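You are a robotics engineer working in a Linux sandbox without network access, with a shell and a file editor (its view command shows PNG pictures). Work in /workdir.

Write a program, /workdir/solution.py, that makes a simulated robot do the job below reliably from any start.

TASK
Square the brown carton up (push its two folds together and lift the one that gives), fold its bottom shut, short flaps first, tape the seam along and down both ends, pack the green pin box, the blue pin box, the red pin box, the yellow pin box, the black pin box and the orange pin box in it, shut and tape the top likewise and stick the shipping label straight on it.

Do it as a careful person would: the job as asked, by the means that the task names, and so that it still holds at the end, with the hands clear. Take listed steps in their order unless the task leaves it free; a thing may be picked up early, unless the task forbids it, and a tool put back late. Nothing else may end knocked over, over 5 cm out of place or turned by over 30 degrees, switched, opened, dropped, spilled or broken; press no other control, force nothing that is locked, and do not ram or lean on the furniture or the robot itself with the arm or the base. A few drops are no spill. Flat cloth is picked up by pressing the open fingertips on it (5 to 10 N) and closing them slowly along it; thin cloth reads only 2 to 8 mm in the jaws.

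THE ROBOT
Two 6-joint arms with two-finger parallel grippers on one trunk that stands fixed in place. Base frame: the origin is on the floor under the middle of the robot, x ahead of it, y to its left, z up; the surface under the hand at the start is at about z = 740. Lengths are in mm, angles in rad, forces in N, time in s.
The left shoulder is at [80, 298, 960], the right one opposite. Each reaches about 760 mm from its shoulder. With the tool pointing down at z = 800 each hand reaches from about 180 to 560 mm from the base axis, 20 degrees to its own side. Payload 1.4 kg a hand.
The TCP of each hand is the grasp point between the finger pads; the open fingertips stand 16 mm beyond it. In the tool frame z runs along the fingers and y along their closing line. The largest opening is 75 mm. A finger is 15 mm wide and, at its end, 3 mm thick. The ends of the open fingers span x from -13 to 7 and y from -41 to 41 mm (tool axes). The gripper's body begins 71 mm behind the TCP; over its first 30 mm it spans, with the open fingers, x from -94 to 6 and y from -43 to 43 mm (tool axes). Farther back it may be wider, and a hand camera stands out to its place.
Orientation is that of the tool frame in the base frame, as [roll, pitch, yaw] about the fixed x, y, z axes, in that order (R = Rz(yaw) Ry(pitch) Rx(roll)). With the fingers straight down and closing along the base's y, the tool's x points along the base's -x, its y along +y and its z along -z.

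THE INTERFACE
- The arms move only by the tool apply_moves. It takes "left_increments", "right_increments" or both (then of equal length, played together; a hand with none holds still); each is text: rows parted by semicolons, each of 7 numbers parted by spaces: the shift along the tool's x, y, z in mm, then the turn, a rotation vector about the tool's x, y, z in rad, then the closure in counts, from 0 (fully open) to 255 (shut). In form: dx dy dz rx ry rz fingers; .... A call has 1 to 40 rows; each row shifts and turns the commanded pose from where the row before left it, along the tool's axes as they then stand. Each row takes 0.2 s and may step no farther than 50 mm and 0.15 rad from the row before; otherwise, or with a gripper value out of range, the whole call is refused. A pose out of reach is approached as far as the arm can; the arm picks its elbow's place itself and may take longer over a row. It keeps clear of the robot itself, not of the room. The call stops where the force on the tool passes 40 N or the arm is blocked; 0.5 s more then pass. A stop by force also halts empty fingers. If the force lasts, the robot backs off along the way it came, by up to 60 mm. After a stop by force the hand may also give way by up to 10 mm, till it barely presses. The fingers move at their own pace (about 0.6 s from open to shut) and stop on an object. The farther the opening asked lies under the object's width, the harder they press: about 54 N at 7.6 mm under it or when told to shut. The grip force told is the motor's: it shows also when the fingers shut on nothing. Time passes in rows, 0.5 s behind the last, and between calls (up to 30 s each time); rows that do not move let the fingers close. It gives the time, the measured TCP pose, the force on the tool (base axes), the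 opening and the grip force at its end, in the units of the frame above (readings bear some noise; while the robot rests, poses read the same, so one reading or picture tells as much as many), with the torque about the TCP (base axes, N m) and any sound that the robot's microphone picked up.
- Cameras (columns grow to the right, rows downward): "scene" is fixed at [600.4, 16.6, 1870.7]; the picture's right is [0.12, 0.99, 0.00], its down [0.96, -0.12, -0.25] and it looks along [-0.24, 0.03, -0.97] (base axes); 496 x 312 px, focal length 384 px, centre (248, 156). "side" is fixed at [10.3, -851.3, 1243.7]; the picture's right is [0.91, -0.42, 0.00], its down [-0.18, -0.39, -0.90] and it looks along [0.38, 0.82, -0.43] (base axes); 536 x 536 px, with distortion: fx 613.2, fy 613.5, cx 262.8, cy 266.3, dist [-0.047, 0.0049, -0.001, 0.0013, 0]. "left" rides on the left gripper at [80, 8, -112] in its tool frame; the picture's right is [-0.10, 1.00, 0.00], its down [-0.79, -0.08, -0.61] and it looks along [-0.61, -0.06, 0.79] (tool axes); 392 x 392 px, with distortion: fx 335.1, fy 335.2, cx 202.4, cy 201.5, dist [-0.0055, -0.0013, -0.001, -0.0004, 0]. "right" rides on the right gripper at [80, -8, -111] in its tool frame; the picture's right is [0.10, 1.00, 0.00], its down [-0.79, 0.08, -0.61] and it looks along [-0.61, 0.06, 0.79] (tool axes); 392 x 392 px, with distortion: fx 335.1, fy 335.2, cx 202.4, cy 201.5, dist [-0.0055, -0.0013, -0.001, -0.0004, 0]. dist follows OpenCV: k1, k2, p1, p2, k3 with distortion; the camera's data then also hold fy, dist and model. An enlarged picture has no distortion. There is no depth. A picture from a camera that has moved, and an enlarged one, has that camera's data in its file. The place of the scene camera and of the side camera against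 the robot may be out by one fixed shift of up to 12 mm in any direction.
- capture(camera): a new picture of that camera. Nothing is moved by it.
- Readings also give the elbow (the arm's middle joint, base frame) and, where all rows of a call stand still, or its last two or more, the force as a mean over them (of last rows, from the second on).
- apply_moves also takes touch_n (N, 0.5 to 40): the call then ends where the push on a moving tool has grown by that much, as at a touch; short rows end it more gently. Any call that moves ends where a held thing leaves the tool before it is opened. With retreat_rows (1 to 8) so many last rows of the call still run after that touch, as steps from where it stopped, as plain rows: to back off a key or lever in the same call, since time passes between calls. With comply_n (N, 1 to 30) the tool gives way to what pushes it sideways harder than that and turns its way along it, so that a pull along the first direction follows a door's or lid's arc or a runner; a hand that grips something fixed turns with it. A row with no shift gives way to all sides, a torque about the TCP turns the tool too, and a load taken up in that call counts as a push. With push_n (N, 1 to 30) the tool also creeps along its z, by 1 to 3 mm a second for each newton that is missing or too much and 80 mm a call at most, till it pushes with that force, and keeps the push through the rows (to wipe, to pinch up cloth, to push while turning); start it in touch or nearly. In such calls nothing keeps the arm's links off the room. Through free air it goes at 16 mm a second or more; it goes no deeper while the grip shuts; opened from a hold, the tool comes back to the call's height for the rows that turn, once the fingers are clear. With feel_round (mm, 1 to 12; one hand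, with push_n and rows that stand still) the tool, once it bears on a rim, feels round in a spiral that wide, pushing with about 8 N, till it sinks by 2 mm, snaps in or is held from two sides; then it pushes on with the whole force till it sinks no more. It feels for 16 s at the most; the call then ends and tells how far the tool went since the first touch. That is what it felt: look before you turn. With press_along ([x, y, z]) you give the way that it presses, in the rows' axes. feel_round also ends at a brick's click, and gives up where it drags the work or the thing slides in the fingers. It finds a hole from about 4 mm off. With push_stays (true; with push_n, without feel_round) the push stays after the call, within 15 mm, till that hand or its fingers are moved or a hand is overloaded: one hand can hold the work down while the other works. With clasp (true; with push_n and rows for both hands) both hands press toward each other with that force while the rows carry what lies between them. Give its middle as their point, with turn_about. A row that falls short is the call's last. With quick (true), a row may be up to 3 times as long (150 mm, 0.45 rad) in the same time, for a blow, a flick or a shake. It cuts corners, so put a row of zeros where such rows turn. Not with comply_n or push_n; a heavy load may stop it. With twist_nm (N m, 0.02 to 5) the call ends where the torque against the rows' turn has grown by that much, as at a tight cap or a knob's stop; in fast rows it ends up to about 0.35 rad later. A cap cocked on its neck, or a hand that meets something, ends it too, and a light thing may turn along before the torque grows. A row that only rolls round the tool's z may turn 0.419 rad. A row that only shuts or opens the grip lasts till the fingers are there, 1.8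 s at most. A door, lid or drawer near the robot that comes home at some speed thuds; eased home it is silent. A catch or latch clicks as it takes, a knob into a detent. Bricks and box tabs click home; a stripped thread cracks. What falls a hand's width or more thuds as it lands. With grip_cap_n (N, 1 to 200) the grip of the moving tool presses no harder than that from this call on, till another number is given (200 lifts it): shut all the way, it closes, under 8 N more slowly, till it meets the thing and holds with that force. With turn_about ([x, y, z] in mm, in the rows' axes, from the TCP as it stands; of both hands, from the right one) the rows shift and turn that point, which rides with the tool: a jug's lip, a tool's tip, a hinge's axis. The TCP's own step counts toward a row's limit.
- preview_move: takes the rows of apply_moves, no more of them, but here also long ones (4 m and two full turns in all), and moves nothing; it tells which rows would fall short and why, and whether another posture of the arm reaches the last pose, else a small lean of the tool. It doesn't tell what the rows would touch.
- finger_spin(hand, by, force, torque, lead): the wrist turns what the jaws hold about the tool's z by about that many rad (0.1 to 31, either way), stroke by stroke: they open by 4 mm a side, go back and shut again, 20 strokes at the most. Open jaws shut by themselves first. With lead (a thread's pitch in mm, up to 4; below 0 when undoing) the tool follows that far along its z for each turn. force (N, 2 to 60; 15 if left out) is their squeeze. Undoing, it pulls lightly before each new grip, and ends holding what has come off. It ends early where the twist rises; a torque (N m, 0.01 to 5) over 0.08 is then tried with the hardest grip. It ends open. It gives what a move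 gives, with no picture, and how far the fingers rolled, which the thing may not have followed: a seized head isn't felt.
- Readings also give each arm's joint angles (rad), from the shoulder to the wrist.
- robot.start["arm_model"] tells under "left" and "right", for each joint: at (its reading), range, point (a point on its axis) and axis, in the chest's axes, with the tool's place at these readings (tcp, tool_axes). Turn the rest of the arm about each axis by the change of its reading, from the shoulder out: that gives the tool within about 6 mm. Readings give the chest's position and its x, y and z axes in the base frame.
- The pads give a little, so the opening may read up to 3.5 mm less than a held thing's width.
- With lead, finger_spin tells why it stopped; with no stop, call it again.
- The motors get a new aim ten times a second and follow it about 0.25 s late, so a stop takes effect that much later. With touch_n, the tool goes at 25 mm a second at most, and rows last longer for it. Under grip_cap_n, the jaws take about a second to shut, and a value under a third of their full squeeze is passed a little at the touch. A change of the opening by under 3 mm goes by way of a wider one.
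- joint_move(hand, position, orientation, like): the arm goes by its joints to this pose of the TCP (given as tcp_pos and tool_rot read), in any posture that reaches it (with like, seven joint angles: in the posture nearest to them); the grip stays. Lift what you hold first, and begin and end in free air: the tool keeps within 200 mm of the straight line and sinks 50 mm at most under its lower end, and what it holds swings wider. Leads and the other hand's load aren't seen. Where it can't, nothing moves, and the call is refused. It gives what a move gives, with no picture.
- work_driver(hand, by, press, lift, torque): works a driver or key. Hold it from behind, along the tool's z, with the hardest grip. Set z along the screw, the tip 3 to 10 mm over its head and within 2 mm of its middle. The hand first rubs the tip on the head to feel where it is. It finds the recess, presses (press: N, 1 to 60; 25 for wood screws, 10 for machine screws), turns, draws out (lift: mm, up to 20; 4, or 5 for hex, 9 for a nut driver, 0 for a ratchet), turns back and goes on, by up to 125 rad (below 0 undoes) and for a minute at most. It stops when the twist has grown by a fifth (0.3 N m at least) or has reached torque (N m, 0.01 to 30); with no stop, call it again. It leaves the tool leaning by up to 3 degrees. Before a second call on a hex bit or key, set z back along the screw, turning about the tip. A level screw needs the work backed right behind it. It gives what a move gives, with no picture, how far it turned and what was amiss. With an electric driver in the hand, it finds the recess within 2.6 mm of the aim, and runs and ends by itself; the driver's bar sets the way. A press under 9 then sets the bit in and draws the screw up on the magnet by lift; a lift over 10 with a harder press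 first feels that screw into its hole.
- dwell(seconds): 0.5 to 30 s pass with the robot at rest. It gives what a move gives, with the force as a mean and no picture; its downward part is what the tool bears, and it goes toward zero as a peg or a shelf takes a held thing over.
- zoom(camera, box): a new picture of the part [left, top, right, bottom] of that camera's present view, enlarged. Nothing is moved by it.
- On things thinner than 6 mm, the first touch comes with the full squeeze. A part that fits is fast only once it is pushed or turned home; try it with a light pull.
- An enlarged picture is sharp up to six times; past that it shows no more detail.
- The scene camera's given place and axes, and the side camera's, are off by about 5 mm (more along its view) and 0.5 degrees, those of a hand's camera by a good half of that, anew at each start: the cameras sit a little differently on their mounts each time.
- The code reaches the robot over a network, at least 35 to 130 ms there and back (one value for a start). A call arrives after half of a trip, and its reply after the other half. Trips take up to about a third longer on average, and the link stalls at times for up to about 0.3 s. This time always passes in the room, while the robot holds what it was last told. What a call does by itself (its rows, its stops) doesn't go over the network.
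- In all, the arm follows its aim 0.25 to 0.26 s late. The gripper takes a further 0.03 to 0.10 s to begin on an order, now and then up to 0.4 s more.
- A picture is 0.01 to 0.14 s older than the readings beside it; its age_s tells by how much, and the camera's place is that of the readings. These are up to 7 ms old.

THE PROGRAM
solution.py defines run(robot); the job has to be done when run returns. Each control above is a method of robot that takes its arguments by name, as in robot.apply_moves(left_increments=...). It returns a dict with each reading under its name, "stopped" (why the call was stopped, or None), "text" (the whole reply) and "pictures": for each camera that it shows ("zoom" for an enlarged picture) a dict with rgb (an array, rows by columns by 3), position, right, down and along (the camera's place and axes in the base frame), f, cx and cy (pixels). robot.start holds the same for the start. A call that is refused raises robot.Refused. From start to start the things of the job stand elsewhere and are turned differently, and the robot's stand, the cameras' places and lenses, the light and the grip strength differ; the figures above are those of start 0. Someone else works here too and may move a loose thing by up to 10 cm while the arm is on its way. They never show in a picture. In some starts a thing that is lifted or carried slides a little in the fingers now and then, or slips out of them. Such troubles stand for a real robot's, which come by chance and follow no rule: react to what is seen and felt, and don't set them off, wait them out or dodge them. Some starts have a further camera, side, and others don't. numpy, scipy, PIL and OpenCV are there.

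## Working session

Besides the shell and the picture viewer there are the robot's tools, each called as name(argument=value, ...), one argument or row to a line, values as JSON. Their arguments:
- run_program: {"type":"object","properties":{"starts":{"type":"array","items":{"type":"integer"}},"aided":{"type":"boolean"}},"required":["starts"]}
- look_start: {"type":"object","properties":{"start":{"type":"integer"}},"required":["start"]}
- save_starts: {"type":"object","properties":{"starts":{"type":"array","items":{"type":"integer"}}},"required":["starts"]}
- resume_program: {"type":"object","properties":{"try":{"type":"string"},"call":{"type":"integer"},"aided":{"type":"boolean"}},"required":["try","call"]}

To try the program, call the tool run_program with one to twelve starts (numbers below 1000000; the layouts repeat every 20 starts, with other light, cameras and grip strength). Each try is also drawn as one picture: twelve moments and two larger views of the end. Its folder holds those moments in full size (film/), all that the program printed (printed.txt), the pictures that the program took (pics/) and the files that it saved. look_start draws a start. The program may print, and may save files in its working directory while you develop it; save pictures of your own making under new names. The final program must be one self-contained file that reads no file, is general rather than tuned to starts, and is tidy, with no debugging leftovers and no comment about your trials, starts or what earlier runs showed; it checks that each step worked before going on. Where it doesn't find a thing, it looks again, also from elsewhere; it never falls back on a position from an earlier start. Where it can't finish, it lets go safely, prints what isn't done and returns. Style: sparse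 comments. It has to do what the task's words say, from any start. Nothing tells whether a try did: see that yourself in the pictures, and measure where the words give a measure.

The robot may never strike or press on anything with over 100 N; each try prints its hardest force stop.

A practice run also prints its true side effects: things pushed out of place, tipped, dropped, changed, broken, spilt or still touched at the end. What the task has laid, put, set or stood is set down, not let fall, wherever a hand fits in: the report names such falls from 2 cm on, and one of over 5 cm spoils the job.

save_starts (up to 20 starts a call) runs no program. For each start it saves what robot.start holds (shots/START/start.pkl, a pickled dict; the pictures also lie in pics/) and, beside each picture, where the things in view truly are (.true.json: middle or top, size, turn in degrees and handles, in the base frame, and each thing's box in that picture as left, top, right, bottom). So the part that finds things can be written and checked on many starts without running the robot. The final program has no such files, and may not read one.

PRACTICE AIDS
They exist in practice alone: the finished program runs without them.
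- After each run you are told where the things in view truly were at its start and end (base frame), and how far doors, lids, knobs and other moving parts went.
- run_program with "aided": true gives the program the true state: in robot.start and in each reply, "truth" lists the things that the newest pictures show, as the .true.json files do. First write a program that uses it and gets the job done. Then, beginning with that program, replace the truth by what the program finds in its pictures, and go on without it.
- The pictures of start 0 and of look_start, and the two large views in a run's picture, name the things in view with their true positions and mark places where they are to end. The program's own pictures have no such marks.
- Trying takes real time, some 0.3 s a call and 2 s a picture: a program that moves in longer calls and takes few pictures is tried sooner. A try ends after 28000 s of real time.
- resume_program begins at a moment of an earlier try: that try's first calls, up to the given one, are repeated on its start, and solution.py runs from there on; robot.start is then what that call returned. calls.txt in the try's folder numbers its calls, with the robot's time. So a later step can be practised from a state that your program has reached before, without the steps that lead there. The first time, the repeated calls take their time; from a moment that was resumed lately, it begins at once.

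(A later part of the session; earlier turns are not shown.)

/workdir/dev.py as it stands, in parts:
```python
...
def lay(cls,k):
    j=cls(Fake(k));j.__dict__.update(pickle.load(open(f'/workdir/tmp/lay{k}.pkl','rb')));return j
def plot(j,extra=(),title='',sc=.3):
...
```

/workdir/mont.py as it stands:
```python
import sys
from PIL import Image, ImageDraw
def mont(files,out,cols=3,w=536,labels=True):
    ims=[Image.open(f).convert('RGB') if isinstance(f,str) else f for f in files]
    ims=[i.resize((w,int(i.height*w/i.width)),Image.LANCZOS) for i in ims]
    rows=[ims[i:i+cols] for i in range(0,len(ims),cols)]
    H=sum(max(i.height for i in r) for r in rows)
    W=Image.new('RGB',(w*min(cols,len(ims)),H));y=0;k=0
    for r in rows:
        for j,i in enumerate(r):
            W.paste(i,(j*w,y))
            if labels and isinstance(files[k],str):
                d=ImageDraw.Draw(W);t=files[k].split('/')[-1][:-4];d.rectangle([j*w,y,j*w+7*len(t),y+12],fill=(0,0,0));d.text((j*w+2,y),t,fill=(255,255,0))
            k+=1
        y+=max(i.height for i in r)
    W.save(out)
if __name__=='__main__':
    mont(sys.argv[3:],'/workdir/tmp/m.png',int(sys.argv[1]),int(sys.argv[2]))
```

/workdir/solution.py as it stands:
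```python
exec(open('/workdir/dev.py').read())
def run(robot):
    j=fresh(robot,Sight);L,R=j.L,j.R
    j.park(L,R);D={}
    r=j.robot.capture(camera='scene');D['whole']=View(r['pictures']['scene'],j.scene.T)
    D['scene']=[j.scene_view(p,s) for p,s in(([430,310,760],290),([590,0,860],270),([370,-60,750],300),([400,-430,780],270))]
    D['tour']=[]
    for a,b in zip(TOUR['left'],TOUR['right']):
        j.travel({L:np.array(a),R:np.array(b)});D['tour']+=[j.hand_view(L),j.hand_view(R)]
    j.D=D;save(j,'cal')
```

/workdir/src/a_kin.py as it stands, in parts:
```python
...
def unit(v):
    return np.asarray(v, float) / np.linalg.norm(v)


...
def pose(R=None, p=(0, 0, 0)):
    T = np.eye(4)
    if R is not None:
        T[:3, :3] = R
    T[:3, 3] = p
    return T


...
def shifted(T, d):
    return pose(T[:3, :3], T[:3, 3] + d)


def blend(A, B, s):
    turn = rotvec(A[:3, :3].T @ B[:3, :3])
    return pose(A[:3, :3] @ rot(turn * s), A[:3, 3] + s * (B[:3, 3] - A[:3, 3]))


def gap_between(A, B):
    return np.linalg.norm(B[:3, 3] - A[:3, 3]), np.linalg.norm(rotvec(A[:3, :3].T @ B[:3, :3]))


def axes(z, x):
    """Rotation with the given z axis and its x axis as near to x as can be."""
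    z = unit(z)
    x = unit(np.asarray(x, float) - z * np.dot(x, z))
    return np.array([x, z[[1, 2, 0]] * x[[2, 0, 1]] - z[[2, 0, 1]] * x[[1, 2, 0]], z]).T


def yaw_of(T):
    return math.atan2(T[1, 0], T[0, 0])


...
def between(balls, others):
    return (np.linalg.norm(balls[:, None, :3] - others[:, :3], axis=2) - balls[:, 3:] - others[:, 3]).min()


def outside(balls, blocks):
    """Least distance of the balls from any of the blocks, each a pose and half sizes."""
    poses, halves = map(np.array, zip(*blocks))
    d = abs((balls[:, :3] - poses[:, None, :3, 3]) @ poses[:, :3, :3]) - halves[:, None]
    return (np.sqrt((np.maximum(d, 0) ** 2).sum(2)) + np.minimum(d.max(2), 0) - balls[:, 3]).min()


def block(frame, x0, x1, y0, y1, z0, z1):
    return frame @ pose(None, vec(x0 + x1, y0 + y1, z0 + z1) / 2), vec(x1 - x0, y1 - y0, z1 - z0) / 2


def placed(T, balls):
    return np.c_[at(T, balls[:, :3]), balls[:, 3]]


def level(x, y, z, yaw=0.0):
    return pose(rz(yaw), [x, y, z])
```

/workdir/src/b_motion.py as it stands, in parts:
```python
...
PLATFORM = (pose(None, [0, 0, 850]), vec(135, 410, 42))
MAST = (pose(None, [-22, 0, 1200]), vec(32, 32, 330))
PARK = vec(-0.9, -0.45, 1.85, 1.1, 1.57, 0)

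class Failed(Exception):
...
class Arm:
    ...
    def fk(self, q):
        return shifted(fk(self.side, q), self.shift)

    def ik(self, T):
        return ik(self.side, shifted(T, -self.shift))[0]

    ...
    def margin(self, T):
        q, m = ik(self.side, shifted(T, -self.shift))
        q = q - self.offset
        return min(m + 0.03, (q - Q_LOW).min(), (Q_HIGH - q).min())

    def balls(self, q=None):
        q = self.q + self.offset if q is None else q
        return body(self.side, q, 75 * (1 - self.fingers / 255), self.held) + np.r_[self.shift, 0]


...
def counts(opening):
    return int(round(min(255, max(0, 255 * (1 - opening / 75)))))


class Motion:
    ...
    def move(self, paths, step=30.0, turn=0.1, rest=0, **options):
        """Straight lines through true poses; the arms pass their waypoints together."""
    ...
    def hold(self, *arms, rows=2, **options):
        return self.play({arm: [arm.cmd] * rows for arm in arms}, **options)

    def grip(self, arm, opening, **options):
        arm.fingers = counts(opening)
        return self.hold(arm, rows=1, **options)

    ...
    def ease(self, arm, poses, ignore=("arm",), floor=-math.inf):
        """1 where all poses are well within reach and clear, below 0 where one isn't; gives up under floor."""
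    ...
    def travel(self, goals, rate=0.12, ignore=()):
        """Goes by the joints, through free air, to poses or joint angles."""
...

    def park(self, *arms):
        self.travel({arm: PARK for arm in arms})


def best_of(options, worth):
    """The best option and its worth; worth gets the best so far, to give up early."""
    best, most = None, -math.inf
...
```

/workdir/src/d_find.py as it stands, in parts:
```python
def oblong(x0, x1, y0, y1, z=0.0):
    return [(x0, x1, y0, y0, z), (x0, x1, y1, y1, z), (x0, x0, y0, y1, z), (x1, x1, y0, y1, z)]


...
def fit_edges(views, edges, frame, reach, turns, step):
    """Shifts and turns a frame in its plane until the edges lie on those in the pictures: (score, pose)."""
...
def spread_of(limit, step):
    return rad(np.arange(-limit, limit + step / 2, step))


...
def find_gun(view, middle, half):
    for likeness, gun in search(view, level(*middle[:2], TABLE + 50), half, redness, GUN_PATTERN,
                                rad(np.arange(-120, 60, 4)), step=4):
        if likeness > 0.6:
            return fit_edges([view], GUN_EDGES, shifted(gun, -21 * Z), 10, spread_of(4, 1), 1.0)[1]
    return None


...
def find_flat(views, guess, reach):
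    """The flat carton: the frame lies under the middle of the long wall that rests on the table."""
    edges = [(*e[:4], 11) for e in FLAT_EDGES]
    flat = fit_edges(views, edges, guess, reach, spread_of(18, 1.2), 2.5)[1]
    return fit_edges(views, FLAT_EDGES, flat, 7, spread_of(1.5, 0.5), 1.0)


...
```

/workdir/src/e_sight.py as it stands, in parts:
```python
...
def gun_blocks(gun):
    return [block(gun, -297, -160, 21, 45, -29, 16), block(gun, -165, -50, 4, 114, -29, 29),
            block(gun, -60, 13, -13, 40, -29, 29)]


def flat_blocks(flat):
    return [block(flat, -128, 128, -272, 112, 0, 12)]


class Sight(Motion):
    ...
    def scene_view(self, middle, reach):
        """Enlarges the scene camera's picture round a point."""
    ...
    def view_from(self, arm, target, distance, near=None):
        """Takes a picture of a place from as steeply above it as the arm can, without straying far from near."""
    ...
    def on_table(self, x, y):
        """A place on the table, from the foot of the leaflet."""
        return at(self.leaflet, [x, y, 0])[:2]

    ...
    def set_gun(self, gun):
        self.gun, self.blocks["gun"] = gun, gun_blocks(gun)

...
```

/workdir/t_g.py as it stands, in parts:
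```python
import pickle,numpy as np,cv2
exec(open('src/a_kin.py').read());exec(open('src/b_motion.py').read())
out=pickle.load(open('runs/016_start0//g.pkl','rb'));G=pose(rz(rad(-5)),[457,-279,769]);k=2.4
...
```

View /workdir/tmp/m.png

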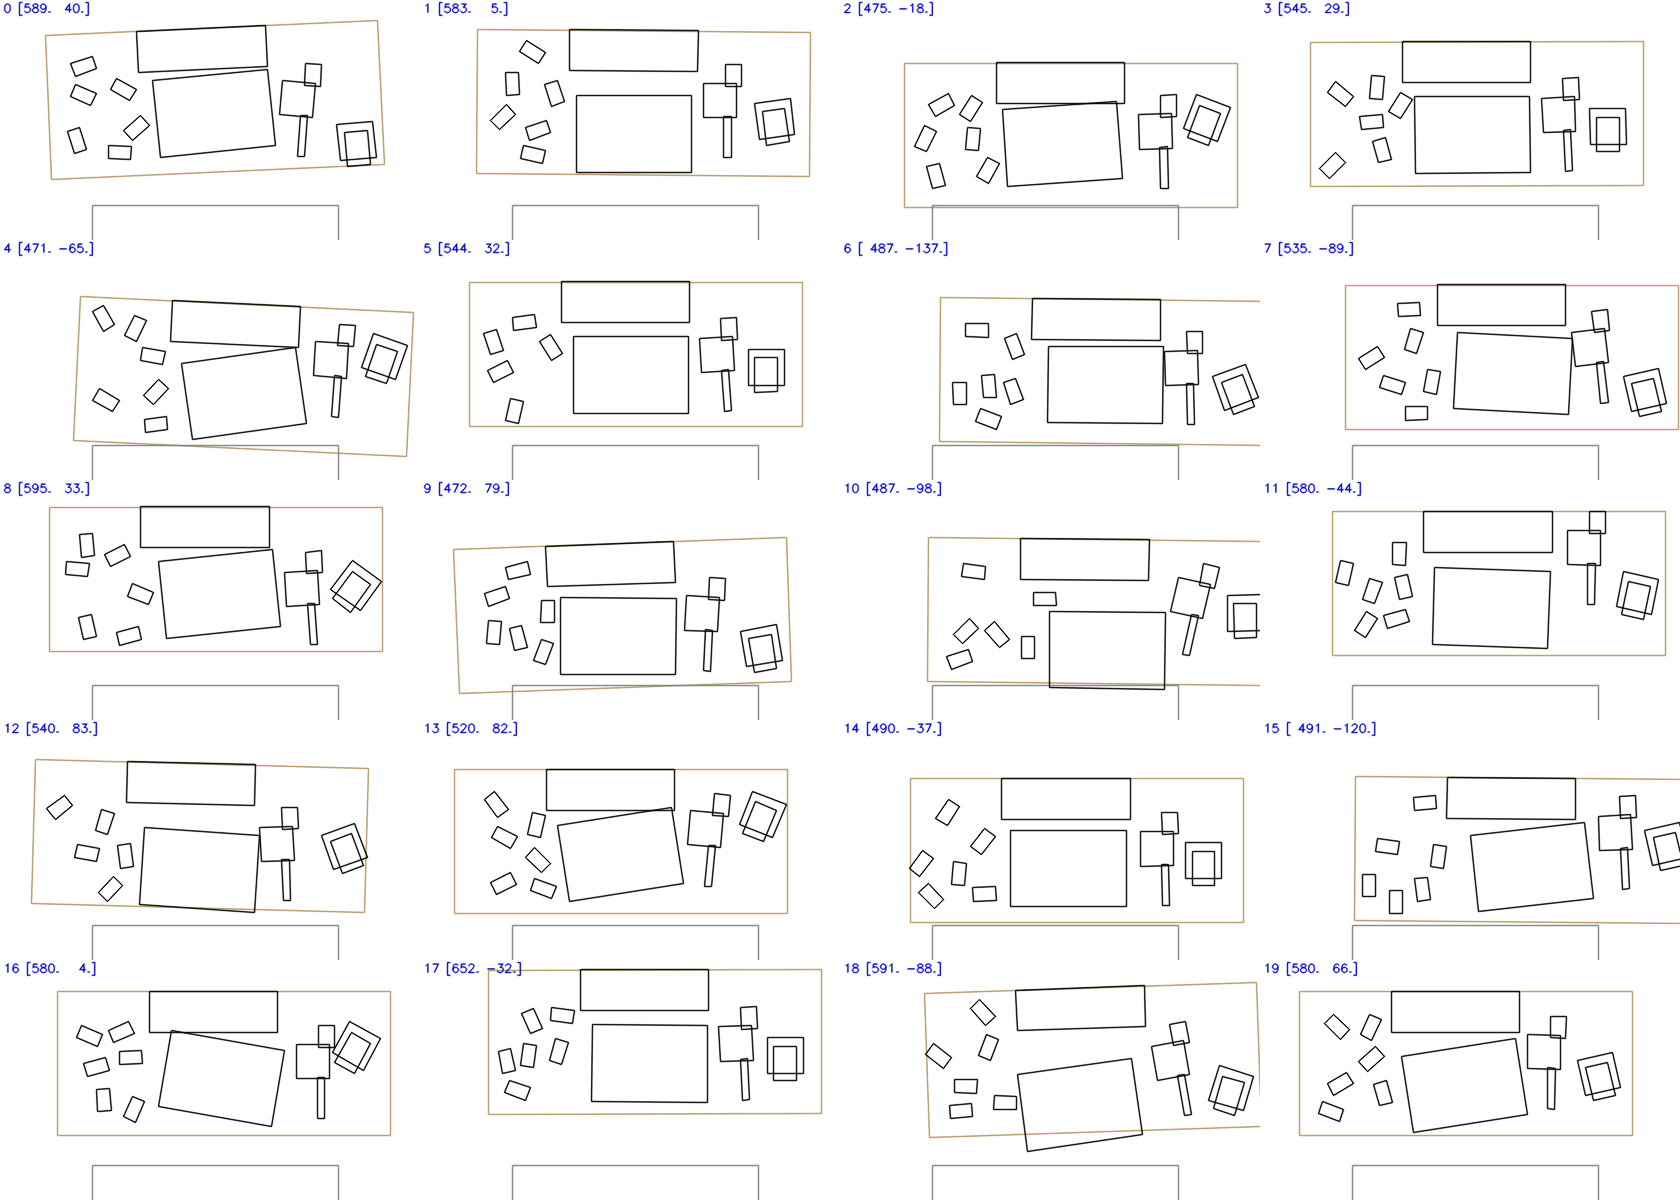

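```bash
cd /workdir && cat > src/f_gun.py <<'E'


GUN_WEIGHT, GUN_MIDDLE = 4.8, vec(-125, 45, 0)
WORK_YAW = rad(52)


def gun_grasp(tilt, way):
    """The tool in the gun's frame; way is +1 with the camera toward the nose, -1 toward the handle's end."""
    return pose(axes(ry(-rad(tilt)) @ -Z, way * X), [-190, 33.3, -2])


TAPING_GRASP = gun_grasp(20, 1)
PLAIN_GRASPS = [gun_grasp(tilt, -1) for tilt in (25, 15, 35, 5, 45)]


def outline(frame, x0, x1, y0, y1, z=15.0, radius=0.0):
    """Balls along the sides of an oblong."""
    corners = [(x0, y0), (x1, y0), (x1, y1), (x0, y1), (x0, y0)]
    points = np.vstack([np.linspace(a, b, 12) for a, b in zip(corners, corners[1:])])
    return placed(frame, np.c_[points, np.tile([z, radius], (len(points), 1))])


class Layout(Sight):
    """Chooses where on the table each step is done."""

    def inside_table(self, points):
        x, y, _ = at(inv(self.leaflet), points).T
        return min(x.min() + 335, y.min() + 575, 510 - y.max())

    def plan_spots(self):
        boxes = [b for name in self.boxes for b in self.blocks[name]]
        foot, middle = self.leaflet[:2, 3]
        here = self.carton

        def square_worth(F, _):
            gap = outside(outline(F, -128, 128, -272, 112), boxes)
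            fold = outside(np.vstack([outline(F, -128, 128, 60, 112), outline(F, -20, 60, 112, 135)]), boxes)
            back = outside(outline(F, -128, 128, -272, 112, 5), self.blocks["leaflet"])
            far, turn = gap_between(F, here)
            return (min(0, gap - 25) + min(0, fold - 40) + min(0, back - 8) + min(0, F[0, 3] - 300)
                    + 0.5 * min(0, 450 - F[0, 3]) + min(0, self.inside_table(at(F, [[-30, -110, 0], [-30, 110, 0]])))
                    - 0.05 * far - 10 * turn - 6 * (far + turn > 0))

        options = [here] + [level(x, y, TABLE, yaw_of(here) * k) for k in (1, 0.5, 0)
                            for x in here[0, 3] + np.arange(-40, 81, 10) for y in here[1, 3] + np.arange(-90, 21, 10)]
        self.square_spot, self.w1 = best_of(options, square_worth)

        def work_worth(C, _):
            gap = outside(outline(C, -83, 83, -113, 113), boxes)
            return min(0, gap - 50) - 0.2 * abs(C[1, 3] - np.clip(middle - 80, -150, -45))

        x = np.clip(385, foot - 230, foot - 160)
        self.work_spot, self.w2 = best_of([level(x, y, TABLE, WORK_YAW) for y in range(-200, -20, 10)], work_worth)

    def plan_parking(self):
        """A place for the gun, out of the way and turned so that the hand can take it either way round."""
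        R, flats = self.R, [self.carton, self.square_spot]
        things = self.things(("table", "gun")) + flat_blocks(flats[1])
        fold = [block(self.square_spot, -40, 70, -300, -270, 0, 200)]
        carton = [block(self.work_spot, -83, 83, -113, 113, 0, 200)]

        def worth(G, floor):
            balls = placed(G, GUN_PLAN)
            value = min(1.0, (outside(balls, things) - 4) / 20, outside(balls, fold) / 20, outside(balls, carton) / 100,
                        (self.inside_table(at(G, [GUN_MIDDLE])) - 15) / 30)
            for grasps in ([TAPING_GRASP], PLAIN_GRASPS):
                if value > floor:
                    value = min(value, max(self.ease(R, [G @ H, shifted(G @ H, 90 * Z)], ("arm", "gun"), floor)
                                           for H in grasps))
            return value

        options = [level(*self.on_table(x, y), TABLE + 29, rad(yaw)) @ pose(None, -GUN_MIDDLE)
                   for x in range(-320, 70, 20) for y in range(-560, -230, 20) for yaw in range(-135, 136, 10)]
        options = [G for G in options if R.margin(G @ TAPING_GRASP) > 0.05]
        return best_of(options, worth)
E
cat >> src/e_sight.py <<'E'
E
sed -i 's/^def gun_blocks(gun):/GUN_PLAN = np.array([[a, 33, -5, 12] for a in range(-285, -150, 20)] + [[-106, 58, -15, 55], [-150, 45, -15, 15], [-60, 15, -15, 20],\n                     [-25, 15, -15, 20], [0, 0, -15, 13]], float)\n\n\ndef gun_blocks(gun):/' src/e_sight.py
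cat > t_p.py <<'E'
exec(open('dev.py').read())
from mont import mont
ims=[]
for k in range(20):
    j=lay(Layout,k);t0=time.time();j.plan_spots();G,w=j.plan_parking()
    ims.append(plot(j,[(flat_blocks(j.square_spot),(0,160,0)),([block(j.work_spot,-83,83,-113,113,0,1)],(0,0,255)),(gun_blocks(G),(255,0,0))],title=f'{k} sq {j.w1:.0f} wk {j.w2:.0f} gun {w:.2f} t{time.time()-t0:.1f}'))
mont(ims,'tmp/m.png',4,420)
E
rm -f tmp/m.png; time python3 t_p.py
```

```text
real	0m43.733s
user	0m43.775s
sys	0m0.132s
```

View /workdir/tmp/m.png

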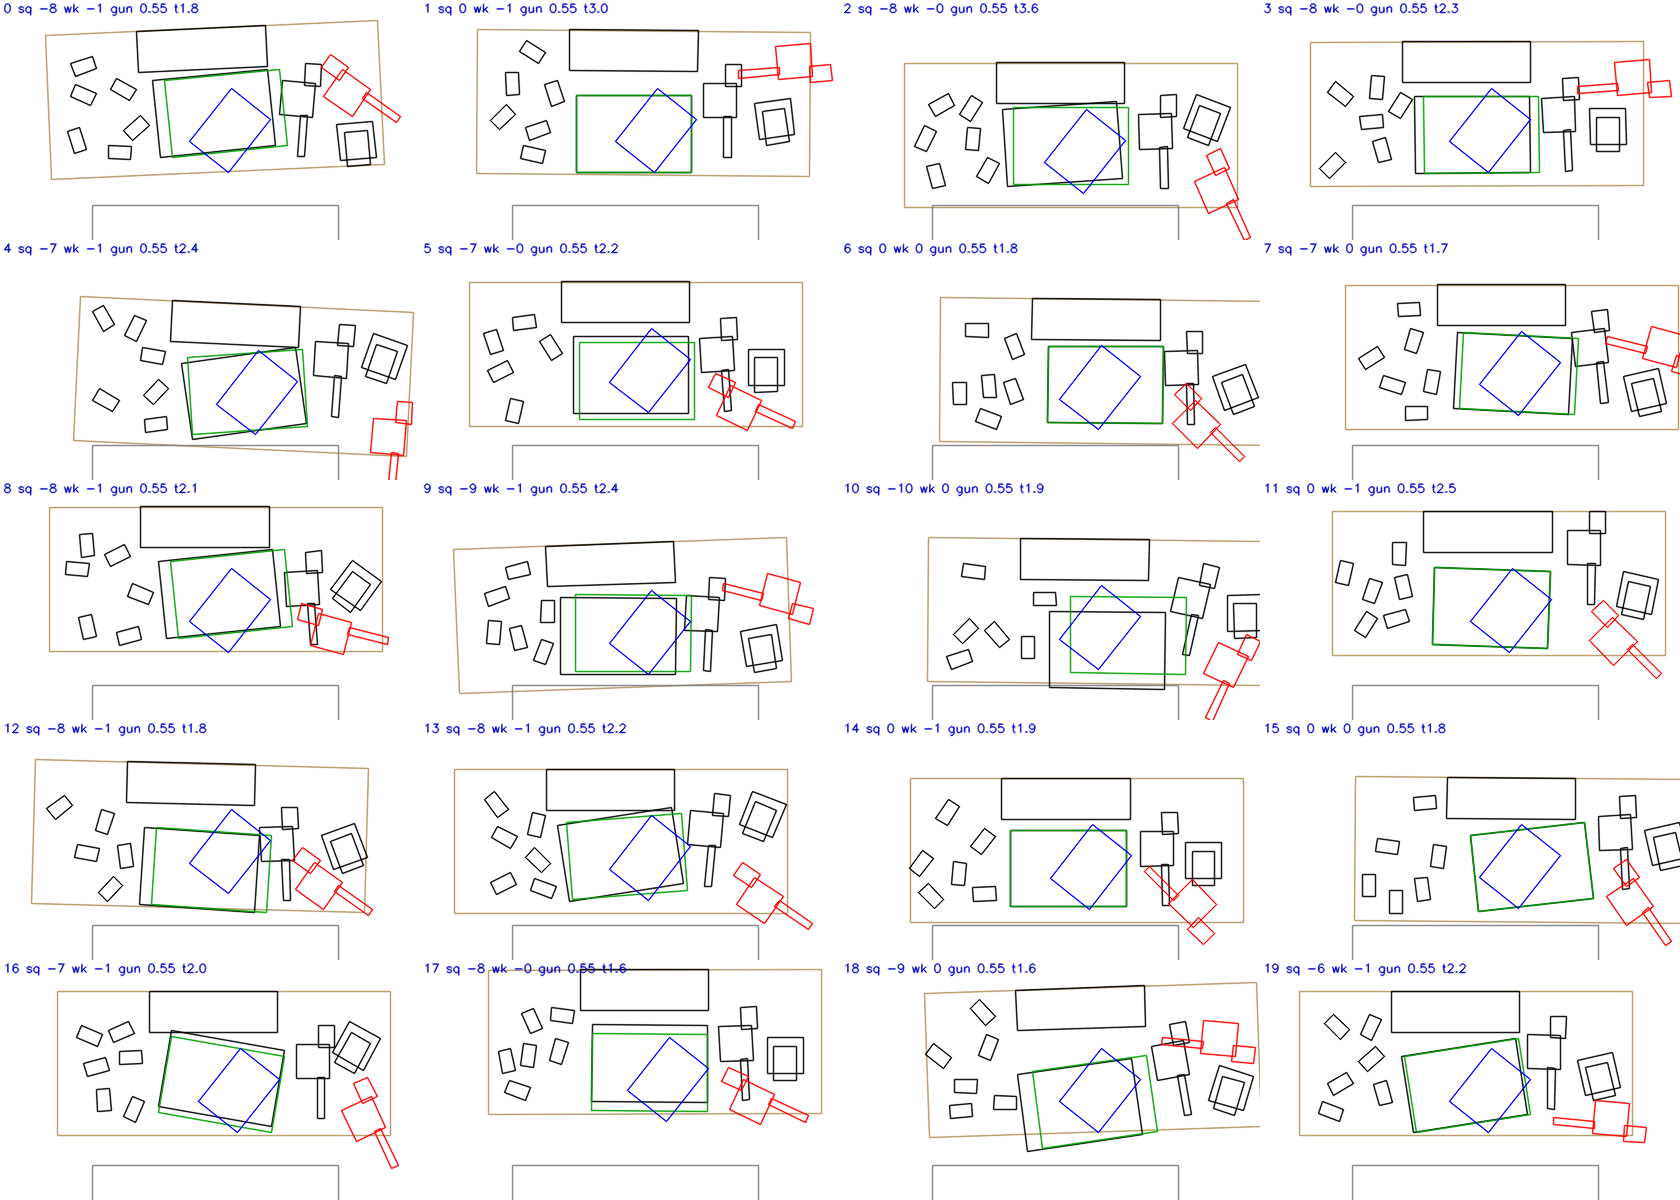

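```bash
cd /workdir
python3 - <<'E'
import re
s=open('src/b_motion.py').read()
s=s.replace('''    def balls(self, q=None):''','''    def push(self, force=None, point=TIP):
        """Sets the force that the next moves are to exert."""
        self.loads.pop("push", None)
        if force is not None:
            self.loads["push"] = np.asarray(force, float), point

    def where(self, frame, point=TIP):
        return at(inv(frame) @ self.now, point)

    def balls(self, q=None):''')
s=s.replace('''PARK = vec(''','''TIP = vec(0, 0, 16)
PARK = vec(''')
s=s.replace('''    def park(self, *arms):
        self.travel({arm: PARK for arm in arms})
''','''    def park(self, *arms):
        self.travel({arm: PARK for arm in arms})

    def holds(self, arm, width, tolerance=4.0):
        return abs(arm.gap - width) < tolerance
''')
open('src/b_motion.py','w').write(s)
E
cat > src/f_gun.py <<'E'


GUN_WEIGHT, GUN_MIDDLE, HANDLE_WIDTH = 4.8, vec(-125, 45, 0), 21.5
WORK_YAW = rad(52)


def gun_grasp(tilt, way):
    """The tool in the gun's frame; way is +1 with the camera toward the nose, -1 toward the handle's end."""
    return pose(axes(ry(-rad(tilt)) @ -Z, way * X), [-190, 33.3, -2])


TAPING_GRASP = gun_grasp(20, 1)
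PLAIN_GRASPS = [gun_grasp(tilt, -1) for tilt in (25, 15, 35)]


def outline(frame, x0, x1, y0, y1, z=15.0):
    """Points along the sides of an oblong, as balls."""
    corners = [(x0, y0), (x1, y0), (x1, y1), (x0, y1), (x0, y0)]
    points = np.vstack([np.linspace(a, b, 12) for a, b in zip(corners, corners[1:])])
    return placed(frame, np.c_[points, np.tile([z, 0], (len(points), 1))])


class Layout(Sight):
    """Chooses where on the table each step is done."""

    def inside_table(self, points):
        x, y, _ = at(inv(self.leaflet), points).T
        return min(x.min() + 335, y.min() + 575, 510 - y.max())

    def from_boxes(self, balls):
        return outside(balls, [b for name in COLOURS for b in self.blocks.get(name, [])] + [MAST])

    def squaring_spot(self, slack=0.0):
        """Where the flat carton should lie, with room for the hands at its folds."""
        here = self.carton

        def worth(F, _):
            fold = np.vstack([outline(F, -128, 128, 60, 112), outline(F, -20, 60, 112, 135)])
            lacks = [self.from_boxes(outline(F, -128, 128, -272, 112)) - 25, self.from_boxes(fold) - 42,
                     outside(outline(F, -128, 128, -272, 112, 5), self.blocks["leaflet"]) - 8,
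                     F[0, 3] - 305, (440 - F[0, 3]) / 2, self.inside_table(at(F, [[-40, -110, 0], [-40, 110, 0]]))]
            far, turn = gap_between(F, here)
            return np.minimum(lacks, 0).sum() - 0.05 * far - 10 * turn - slack * (F is not here)

        return best_of([here] + [level(here[0, 3] + x, here[1, 3] + y, TABLE, yaw_of(here) * k) for k in (1, 0.5, 0)
                                 for x in range(-40, 81, 10) for y in range(-90, 21, 10)], worth)[0]

    def plan_work_spot(self):
        foot, middle = self.leaflet[:2, 3]

        def worth(C, _):
            rim = outline(C, -83, 83, -113, 113)
            return (min(0, self.from_boxes(rim) - 50) + min(0, outside(rim, gun_blocks(self.gun_home)) - 5) / 2
                    - 0.2 * abs(C[1, 3] - np.clip(middle - 80, -150, -45)))

        x = np.clip(385, foot - 230, foot - 160)
        self.work_spot = best_of([level(x, y, TABLE, WORK_YAW) for y in range(-200, 1, 10)], worth)[0]

    def parking_spot(self, flat):
        """A place for the gun, out of the way and turned so that the hand can take it either way round."""
        things = self.things(("table", "gun")) + flat_blocks(flat)
        fold = [block(flat, -40, 70, -300, -270, 0, 200)]
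        carton = [block(self.work_spot, -83, 83, -113, 113, 0, 200)]

        def worth(G, floor):
            balls = placed(G, GUN_PLAN)
            values = [(outside(balls, things) - 4) / 25, outside(balls, fold) / 25, outside(balls, carton) / 130,
                      (self.inside_table(at(G, [GUN_MIDDLE])) - 10) / 60]
            bonus = 0.1 * np.minimum(values, 1.5).sum()
            for grasps in ([TAPING_GRASP], PLAIN_GRASPS):
                if min(1, *values) + bonus > floor:
                    values.append(1.3 * self.grasp_for([G], grasps, floor / 1.3 - bonus)[1])
            return min(1, *values) + bonus

        options = [level(*self.on_table(x, y), TABLE + 29, rad(yaw)) @ pose(None, -GUN_MIDDLE)
                   for x in range(-320, 70, 20) for y in range(-560, -230, 20) for yaw in range(-135, 136, 10)]
        return best_of([G for G in options if self.R.margin(G @ TAPING_GRASP) > 0.05], worth)[0]

    def grasp_for(self, places, grasps, floor=-math.inf):
        return best_of(grasps, lambda H, best: self.ease(self.R, [shifted(G @ H, h * Z) for G in places for h in (0, 80)],
                                                         ("arm", "gun", "table"), max(best, floor)))


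class Gun(Layout):
    def look_for_gun(self):
        middle = at(self.gun, [-140, 45, 0])
        self.park(self.R)
        gun = find_gun(self.scene_view(middle, 250), middle, (200, 200))
        for distance in (330, 420):
            if gun is None:
                gun = find_gun(self.view_from(self.R, middle, distance), middle, (200, 200))
        if gun is None:
            raise Failed("the tape gun was not found")
        self.set_gun(gun)

    def take_gun(self, grasps, bound_for=()):
        R = self.R
        for _ in range(4):
            self.look_for_gun()
            H, ease = self.grasp_for([self.gun, *bound_for], grasps)
            T = self.gun @ H
            R.fingers = counts(50)
            self.travel({R: shifted(T, 80 * Z)})
            self.move({R: shifted(T, 45 * Z)})
            self.settle(R)
            if not self.move({R: T}, step=15):
                self.settle(R, tries=2)
                self.grip(R, 0, grip_cap_n=200)
                if self.holds(R, HANDLE_WIDTH):
                    self.grasp, R.held = H, placed(inv(H), GUN_BALLS)
                    R.loads["weight"] = GUN_WEIGHT * Z, at(inv(H), GUN_MIDDLE)
                    del self.blocks["gun"]
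                    self.move({R: shifted(T, 80 * Z)}, step=15)
                    return
            self.grip(R, 50)
            self.move({R: shifted(T, 80 * Z)})
        raise Failed("the tape gun could not be taken up")

    def lay_gun(self, G):
        R, T = self.R, G @ self.grasp
        self.travel({R: shifted(T, 80 * Z)})
        self.move({R: shifted(T, 25 * Z)})
        self.settle(R)
        self.move({R: T}, step=8)
        R.loads, R.held = {}, None
        self.move({R: T}, rest=2)
        self.grip(R, 50)
        self.move({R: shifted(T, 80 * Z)})
        self.set_gun(G)

    def park_gun(self):
        self.gun_home = self.gun
        self.plan_work_spot()
        self.gun_spot = self.parking_spot(self.squaring_spot(6))
        self.take_gun(PLAIN_GRASPS, [self.gun_spot])
        self.lay_gun(self.gun_spot)
E
cat > src/g_carton.py <<'E'


# Heights over the table: the long flaps' hinge when the carton stands on its open flaps, and when upright.
HINGE_INVERTED, HINGE_UPRIGHT = 177.0, 99.0


def rim_edges(z, half=82.0):
    return oblong(-half, half, -112, 112, z)


class Carton(Gun):
    """self.carton lies on the table under the carton's middle, y along its length."""

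    def set_carton(self, C, height, half=83.0):
        self.carton, self.blocks["carton"] = C, [block(C, -half, half, -113, 113, 0, height)]

    def locate(self, edges, half=83.0):
        """Finds the carton near where it should be, from the edges of its top."""
        height = max(e[4] for e in edges)
        middle = at(self.carton, height * Z)
        self.park(self.L, self.R)
        view = self.scene_view(middle, 230)
        score, C = fit_edges([view], edges, self.carton, 24, spread_of(9, 1.5), 2.0)
        score, C = fit_edges([view], edges, C, 4, spread_of(1.5, 0.5), 1.0)
        self.note("locate", score, C, view, edges)
        self.set_carton(C, height, half)

    def look_for_flat(self, reach):
        self.park(self.L, self.R)
        score, self.carton = find_flat([self.scene_view(at(self.carton, [0, -80, 0]), 270 + reach / 2)], self.carton, reach)
        self.note("flat", score, self.carton)
        self.blocks["carton"] = flat_blocks(self.carton)

    def slide_flat(self):
        """Draws the flat carton, with two fingertips pressed on it, to where both folds are free."""
        for slack in (6, 12, 20):
            self.look_for_flat(110)
            here, there = self.carton, self.squaring_spot(slack)
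            if there is here:
                return

            def pressing(option, F, z=9.0):
                return F @ tip([option[1], -80, z], option[2] * X - Z, -X)

            option, _ = best_of(itertools.product((self.R, self.L), (0, 35), (0.2, 0.5, 0.8)), lambda o, floor: self.ease(
                o[0], [pressing(o, F, z) for F in (here, there) for z in (35, 70)], ("arm",), floor))
            arm = option[0]
            arm.fingers = 0
            self.travel({arm: pressing(option, here, 70)})
            self.move({arm: pressing(option, here, 25)})
            self.settle(arm)
            arm.push(-6 * Z)
            self.move({arm: pressing(option, here)}, step=6, rest=1)
            arm.push(3 * unit(there[:3, 3] - here[:3, 3] + 1e-3 * X) - 6 * Z)
            self.move({arm: pressing(option, there)}, step=6, turn=0.03, rest=2)
            arm.push()
            self.move({arm: [pressing(option, there, z) for z in (9, 70)]}, step=20)
            self.carton = there
        self.look_for_flat(60)

    def square(self):
        for tilt, force in ((38, 27), (44, 29), (33, 29), (38, 31)):
            self.slide_flat()
            if self.open_flat(tilt, force):
                self.break_in()
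                return
        raise Failed("the flat carton did not open")

    def at_left_fold(self, v, z, tilt=38):
        return self.carton @ tip([20, v, z], vec(0.1, -math.tan(rad(tilt)), -1), -X)

    def open_flat(self, tilt, force):
        """Pushes the folds together and lifts the right one; the left hand stays at its fold."""
        L, R, F = self.L, self.R, self.carton
        v = F[:3, 1]

        def left(y, z):
            return self.at_left_fold(y, z, tilt)

        def right(y, z):
            return F @ tip([15, y, z], vec(0.3, -0.05, -1), -X)

        def arc(angle):
            a = rad(angle)
            return right(-110 - 162 * math.cos(a) - 3 * math.sin(a), max(160 * math.sin(a) - 8, 0))

        def squeeze(f, angle=0.0):
            a = rad(0.42 * angle)
            L.push(-v * f * math.cos(a))
            R.push(f * (v * math.cos(a) - Z * math.sin(a)), vec(0, 0, 10))

        L.fingers = R.fingers = 255
        self.travel({L: left(126, 70), R: right(-286, 70)})
        self.move({L: left(126, 18), R: right(-286, 18)})
        self.settle(L, R)
        self.move({L: left(126, -3), R: right(-286, -3)}, step=5, rest=2)
        self.low, lift = L.where(F)[2] - 3, R.where(F)[2] + 3
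        self.move({L: left(120, self.low), R: right(-283, lift)})
        stopped = None
        for f in (8, 16, force):
            squeeze(f)
            stopped = stopped or self.move({L: left(112, self.low), R: right(-272, lift)}, step=2, rest=3)
        span = np.linalg.norm(L.where(F) - R.where(F))
        self.note("squeezed", self.low, lift, L.where(F), R.where(F), L.force, R.force)
        stopped = stopped or self.move({R: [right(-270, lift + 30), right(-263, lift + 55)]}, step=3.5, rest=2)
        self.note("lifted", span - np.linalg.norm(L.where(F) - R.where(F)), L.where(F), R.where(F), L.force, R.force)
        opened = not stopped and self.gave_way(span)
        if opened:
            for angle, f in ((27, 15), (33, 10), (45, 5), (60, 4), (75, 4), (95, 4)):
                squeeze(f, angle)
                self.move({L: L.aim, R: arc(angle)}, step=9)
            self.note("upright", L.where(F), R.where(F))
            shift = L.where(F)[1] - 114
        L.push()
        R.push()
        if opened:
            self.move({L: left(114 + shift, self.low), R: [arc(a) for a in range(90, 19, -10)]}, step=15)
            self.move({R: shifted(R.aim, 25 * (Z - v))})
            self.carton = shifted(F, shift * v)
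        else:
            self.move({L: left(114, self.low), R: right(-274, lift + 8)}, step=8)
            self.move({L: [left(128, 8), left(135, 70)], R: [right(-288, lift + 8), right(-290, 70)]})
        return opened

    def gave_way(self, span):
        return span - np.linalg.norm(self.L.where(self.carton) - self.R.where(self.carton)) > 3.5

    def break_in(self):
        """Takes the raised fold between the right fingers and bends the creases well past square."""
        L, R, F = self.L, self.R, self.carton
        v, corner = F[:3, 1], vec(0, -22, 2)

        def arc(angle, tilt, up=0.0, out=0.0):
            a = rad(angle)
            place = [15, -111 - 160 * math.cos(a) - 3 * math.sin(a) - out, 160 * math.sin(a) + 6 + up]
            return F @ pose(axes(vec(0.2, math.tan(rad(tilt)), -1), -X), place) @ pose(None, -corner)

        R.fingers = counts(44)
        self.note("rest1")
        self.move({R: [arc(31, 30, 45, 25), arc(31, 30, 4, 12)]}, step=15)
        for angle, f in ((31, 6), (38, 5), (50, 4), (65, 3), (80, 2)):
            a = rad(0.42 * angle)
            L.push(-v * f * math.cos(a))
            R.push(f * (v * math.cos(a) - Z * math.sin(a)), corner)
            self.move({L: self.at_left_fold(112, self.low), R: arc(angle, 30)}, step=8)
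        L.push()
        R.push(v - 6 * Z, vec(0, 22, 14))
        self.move({L: self.at_left_fold(114, self.low), R: arc(86, 22)}, step=4, rest=2)
        self.note("top")
        self.move({L: [self.at_left_fold(130, 20), self.at_left_fold(175, 90), self.at_left_fold(310, 200, 20)]}, step=25)
        R.push(v - 4 * Z, vec(0, 22, 14))
        self.move({R: [arc(a, 22) for a in range(90, 106, 5)]}, step=10)
        R.push()
        self.move({R: [arc(a, 22) for a in range(110, 141, 5)]}, step=14, rest=2)
        self.note("over")
        self.move({R: [arc(a, 26, 4) for a in range(140, 69, -10)]}, step=15, rest=1)
        self.move({R: shifted(R.aim, 50 * Z - 40 * v)})
        self.set_carton(shifted(F, -33 * v), 163, 128)
        self.locate(oblong(-128, 128, -110, 110, 162) + [(u, u, -110, 110, 162) for u in (-48, 48)], 128)
        self.carton = shifted(self.carton, 16 * self.carton[:3, 1])

    def carry(self, start, path, force=6.0, skew=0.0):
        """Clasps the end walls at the frame start, between the shut fingertips, and takes that frame along a path."""
        arms = self.L, self.R

        def hand(arm, option, M, out=0.0, up=0.0):
            lean, pitch = rad(option)
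            R = ry(-pitch) @ axes(arm.side * Y * math.cos(lean) - Z * math.sin(lean), -X)
            return shifted(M @ tip([0, -arm.side * (113 + out), arm.side * skew], R[:, 2], R[:, 0]), up * Z)

        def worth(arm, option, floor):
            poses = [hand(arm, option, M, *away) for M in (start, path[-1]) for away in ((25,), (40, 50))]
            poses += [hand(arm, option, M) for M in path]
            cost = abs(option[0] - 35) / 200
            return self.ease(arm, poses, ("arm", "carton"), floor + cost) - cost

        options = list(itertools.product((35, 25, 45, 55), range(-20, 91, 10)))
        chosen = {arm: best_of(options, lambda o, floor: worth(arm, o, floor)) for arm in arms}
        self.note("clasp", *chosen.values())

        def hands(M, *away):
            return {arm: hand(arm, chosen[arm][0], M, *away) for arm in arms}

        def press(M, f):
            for arm in arms:
                arm.push(M[:3, 1] * arm.side * f)

        self.L.fingers = self.R.fingers = 255
        self.travel(hands(start, 40, 50))
        self.move(hands(start, 22))
        self.settle(*arms)
        press(start, force)
        self.move(hands(start), step=5, rest=2)
        self.note("clasped", *(arm.where(start) for arm in arms))
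        for M in path:
            press(M, force)
            self.move(hands(M), step=14, turn=0.09, rest=2 * (M is path[-1]))
        self.note("carried", *(arm.where(path[-1]) for arm in arms))
        press(path[-1], 0)
        self.move(hands(path[-1], 25), step=7)
        self.move(hands(path[-1], 40, 50))

    def turning_spot(self):
        foot = self.leaflet[0, 3]
        return level(np.clip(340, foot - 235, foot - 150), np.clip(self.carton[1, 3], -70, -10), TABLE)

    def turn_over(self, held_at, clear, rests_at, skew=0.0):
        """A quarter turn about the length; the end that faced the robot comes on top. Heights are of the clasp."""
        start, spot = self.carton @ pose(None, held_at * Z), self.turning_spot()
        up = shifted(spot, clear * Z)
        path = [shifted(start, 25 * Z), up] + [up @ pose(ry(rad(a))) for a in (30, 60, 90)]
        self.carry(start, path + [shifted(path[-1], (rests_at - clear) * Z)], skew=skew)
        self.carton = spot

    def stand_inverted(self):
        self.turn_over(82, 162, 127, skew=5)
        self.set_carton(self.carton, 256)
        self.locate(rim_edges(256))

    def crease_shorts(self):
        """Folds both short flaps right in and pinches their creases; by these pinches takes the carton along."""
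        arms = self.L, self.R
        M, goal = (shifted(C, (HINGE_INVERTED - 4) * Z) for C in (self.carton, self.work_spot))

        def hands(y, z, opening=75, frame=M):
            """y and z: the inner fingertip."""
            return {arm: frame @ tip([-38, -arm.side * (y + opening / 2), z], 0.05 * X - Z, -X) for arm in arms}

        def along(places):
            return {arm: [p[arm] for p in places] for arm in arms}

        self.L.fingers = self.R.fingers = 0
        self.travel(hands(135, 90))
        self.move(hands(130, 62))
        self.settle(*arms)
        for a, b in ((0, 40), (40, 80)):
            for arm in arms:
                arm.push(M[:3, :3] @ rx(-arm.side * rad(b - 20)) @ (3 * arm.side * Y))
            self.move(along([hands(110 + 7 * math.cos(t) - 62 * math.sin(t), 62 * math.cos(t) + 3 * math.sin(t))
                             for t in rad(np.linspace(a, b, 4))]), step=8)
            self.note("shorts", b)
        for arm in arms:
            arm.push(-3 * Z)
        self.move(along([hands(46, 3), hands(46, -25)]), step=10, rest=2)
        for opening in (55, 35, 20, 6):
            self.L.fingers = self.R.fingers = counts(opening)
            self.move(hands(115 - max(opening, 8), -25, max(opening, 8)), step=5, rest=2, grip_cap_n=20)
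        self.hold(*arms, rows=3)
        self.note("creased", self.L.gap, self.R.gap)
        for arm in arms:
            arm.push()
        self.move(along([hands(107, -13, 8, blend(M, goal, s)) for s in np.linspace(0, 1, 6)]), step=12)
        self.settle(*arms, tries=1)
        self.move(hands(107, -26, 8, goal), step=6, rest=2)
        self.L.fingers = self.R.fingers = 0
        self.move(hands(46, -25, 75, goal), step=10, rest=1, grip_cap_n=200)
        self.move(along([hands(46, 40, 75, goal), hands(75, 95, 75, goal)]))
        self.set_carton(self.work_spot, 256)
        self.locate([(u, u, -110, 110, 256) for u in (-82, 82)] + [(-80, 80, v, v, 176) for v in (-112, -31, 31, 112)])

    def on_far_flap(self, hinge, angle, lean, opening, radius=60, out=0.0):
        """The left hand, its outer finger on the far long flap; lean is the hand's own angle about the hinge."""
        flap, hand = ry(-rad(angle)), ry(-rad(lean))
        place = vec(80, 15, hinge) + flap @ vec(3 + out, 0, radius) - opening / 2 * hand[:, 0]
        return self.carton @ tip(place, -hand[:, 2] - 0.7 * Y, Y)

    def on_near_flap(self, hinge, angle, radius, out=0.0, v=-65):
        place = vec(-80, v, hinge) + ry(rad(angle)) @ vec(-6 - out, 0, radius)
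        return self.carton @ tip(place, vec(math.tan(rad(55 - angle / 9)), 0.45, -1), -X)

    def shut_bottom(self):
        """Folds the long flaps; the left hand ends holding both down."""
        L, R, h, C = self.L, self.R, HINGE_INVERTED, self.carton[:3, :3]

        def far(*a):
            return self.on_far_flap(h, *a)

        def near(*a):
            return self.on_near_flap(h, *a)

        L.fingers, R.fingers = counts(40), 255
        self.travel({L: far(0, 0, 3, 125), R: near(0, 30, 45, 0)})
        self.move({L: far(0, 0, 3, 100), R: near(0, -5, 18, 0)})
        self.settle(L, R)
        self.move({L: far(0, 0, 3)}, step=15)
        self.grip(L, 0)
        self.note("pinch", L.gap)
        L.push(-5 * Z)
        self.move({L: [far(a, a, 3) for a in (10, 20, 30, 40, 55)]}, turn=0.09, rest=2)
        self.move({R: near(0, -5, -1, 0)}, step=8, rest=2)
        self.note("far55")
        L.fingers = counts(30)
        L.push(C @ vec(-2.5, 0, -7))
        R.push(C @ vec(2.5, 0, 0))
        self.move({L: [far(58, 50, 15), far(62, 40, 30), far(70, 25, 30)], R: R.aim}, turn=0.12, step=10, rest=2)
        L.push(-9 * Z)
        R.push()
        self.move({L: [far(80, 10, 30), far(90, -5, 30)], R: R.aim}, turn=0.12, step=10, rest=1)
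        L.fingers = 255
        L.push(-15 * Z)
        self.move({L: [far(90, -10, 15, 56, 3), far(90, -15, 0, 54, 3)], R: R.aim}, turn=0.12, step=10, rest=3)
        self.note("far90")
        self.move({R: [near(0, 20, 12, -30), near(0, 66, 12, -60)]})
        for a, b, f in ((0, 30, 4), (30, 60, 5), (60, 90, 9)):
            force = ry(rad(b)) @ X * f
            R.push(C @ force)
            L.push(C @ vec(-0.7 * force[0], 0, -15))
            self.move({R: [near(t, 66 - t / 15) for t in np.linspace(a, b, 4)], L: L.aim}, step=8, rest=2)
        self.note("near90", L.where(self.carton), R.where(self.carton))
        self.straddle_seam(h)

    def straddle_seam(self, hinge):
        L, R = self.L, self.R
        L.fingers = counts(50)
        self.move({L: [self.on_far_flap(hinge, 90, lean, opening, 54, 3) for lean, opening in ((-14, 25), (-8, 50), (0, 50))]},
                  step=8, rest=2)
        R.push()
        self.move({R: shifted(R.aim, self.carton[:3, :3] @ vec(-30, -40, 60))})
        self.set_carton(self.carton, hinge + 3)
        self.note("shut", L.where(self.carton))

    def note(self, *a):
        pass
E
cat > dry.py <<'E'
# kinematic dry run: reports least joint margin and clearance per stage
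exec(open('/workdir/dev.py').read())
def dry(cls):
    class Dry(cls):
        def play(s,plans,**k):
            for i in range(len(next(iter(plans.values())))):
                for a,p in plans.items():
                    a.cmd=p[i];q,m=ik(a.side,p[i]);a.q=q;a.read=p[i];s.rec('m'+a.name[0],m)
                s.rows+=1
                if s.rows%2==0:
                    s.rec('arms',between(s.L.balls(),s.R.balls()))
                    for a in plans:
                        b=a.balls()
                        for n,bs in {**s.blocks,'plat':[PLATFORM],'mast':[MAST]}.items():
                            bb=b[4:] if n not in('carton','table','gun')+tuple(COLOURS) else np.vstack([b[4:19],b[20:22]])
                            s.rec(a.name[0]+':'+n,outside(bb,bs))
                        s.rec(a.name[0]+':self',between(b[15:],np.vstack([b[:5],[60,-300*a.side,920,50]])))
            s.rows+=3
            for a in plans: a.gap=75*(1-a.fingers/255)
        def rec(s,k,v):
            if v<s.least.get(k,(1e9,))[0]: s.least[k]=(v,s.tag)
        def note(s,tag,*a,**k):
            s.tag=tag
            if tag in s.show: s.out.append(f'{tag}{a}')
        def settle(s,*a,**k): s.rows+=4
        def holds(s,*a): return True
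        def gave_way(s,*a): return True
        def locate(s,edges,half=83.,*a,**k): s.park(s.L,s.R);s.set_carton(s.carton,max(e[4] for e in edges),half)
        def look_for_flat(s,r): s.park(s.L,s.R);s.blocks['carton']=flat_blocks(s.carton)
        def look_for_gun(s): s.park(s.R)
        def stage(s,name,*a):
            s.least={};s.tag='';s.out=[];s.rows=0;t0=time.time();getattr(s,name)(*a)
            bad=[f'{k}={v:.2f}@{t}' if k in('ml','mr') else f'{k}={v:.0f}@{t}' for k,(v,t) in s.least.items() if v<{'ml':.06,'mr':.06,'arms':35}.get(k,3)]
            if bad or s.out: print('  ',name,f'{s.rows/5:.0f}s cpu{time.time()-t0:.0f}',*bad,*s.out)
    return Dry
def start(cls,k,show=()):
    j=lay(dry(cls),k);j.show=show
    for a in(j.L,j.R): a.q=PARK.copy();a.cmd=a.read=a.last=fk(a.side,PARK);a.give=lambda q:np.zeros(6)
    return j
E
cat > t_d.py <<'E'
exec(open('dry.py').read())
for k in map(int,sys.argv[1:]):
    j=start(Carton,k,('clasp',));print(k,j.leaflet[:2,3])
    for n in('park_gun','square','stand_inverted','crease_shorts','shut_bottom'): j.stage(n)
E
time python3 t_d.py 0 6 17 9
```

```text
0 [588.7  40.3]
   stand_inverted 25s cpu0 clasp(((35, 60), np.float64(0.5294458589932581)), ((35, 70), np.float64(0.5964401512400535)))
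   crease_shorts 31s cpu0 ml=0.00@creased mr=-0.25@creased l:carton=-64@creased r:carton=-56@shorts
   shut_bottom 33s cpu0 arms=1@pinch l:carton=-31@pinch r:carton=-34@far90
6 [ 487.4 -137.2]
   stand_inverted 27s cpu0 r:carton=-24@clasped clasp(((35, 50), np.float64(0.8739631328912497)), ((35, 70), np.float64(0.2236091837695775)))
   crease_shorts 34s cpu0 ml=0.00@creased mr=0.00@creased arms=15@creased l:carton=-56@shorts r:carton=-56@shorts
   shut_bottom 34s cpu0 arms=1@pinch l:carton=-31@pinch r:carton=-34@far90
17 [651.6 -32.2]
   stand_inverted 25s cpu0 clasp(((35, 70), np.float64(0.4467475646580283)), ((35, 70), np.float64(0.2106891888845941)))
   crease_shorts 33s cpu0 ml=-0.25@creased mr=-0.25@creased arms=6@creased l:carton=-56@shorts r:carton=-56@shorts
   shut_bottom 33s cpu0 arms=1@pinch l:carton=-31@pinch r:carton=-34@far90
9 [471.6  79.2]
   square 86s cpu1 l:blue=1@
   stand_inverted 27s cpu1 mr=0.05@clasp l:carton=-31@clasped clasp(((35, 50), np.float64(0.31460758531442073)), ((45, 60), np.float64(0.12846213688052616)))
   crease_shorts 33s cpu0 ml=0.01@creased mr=0.00@creased l:carton=-55@shorts r:carton=-59@creased
   shut_bottom 32s cpu0 arms=1@pinch l:carton=-31@pinch r:carton=-34@far90
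real	0m18.524s
user	0m18.267s
sys	0m0.284s
```

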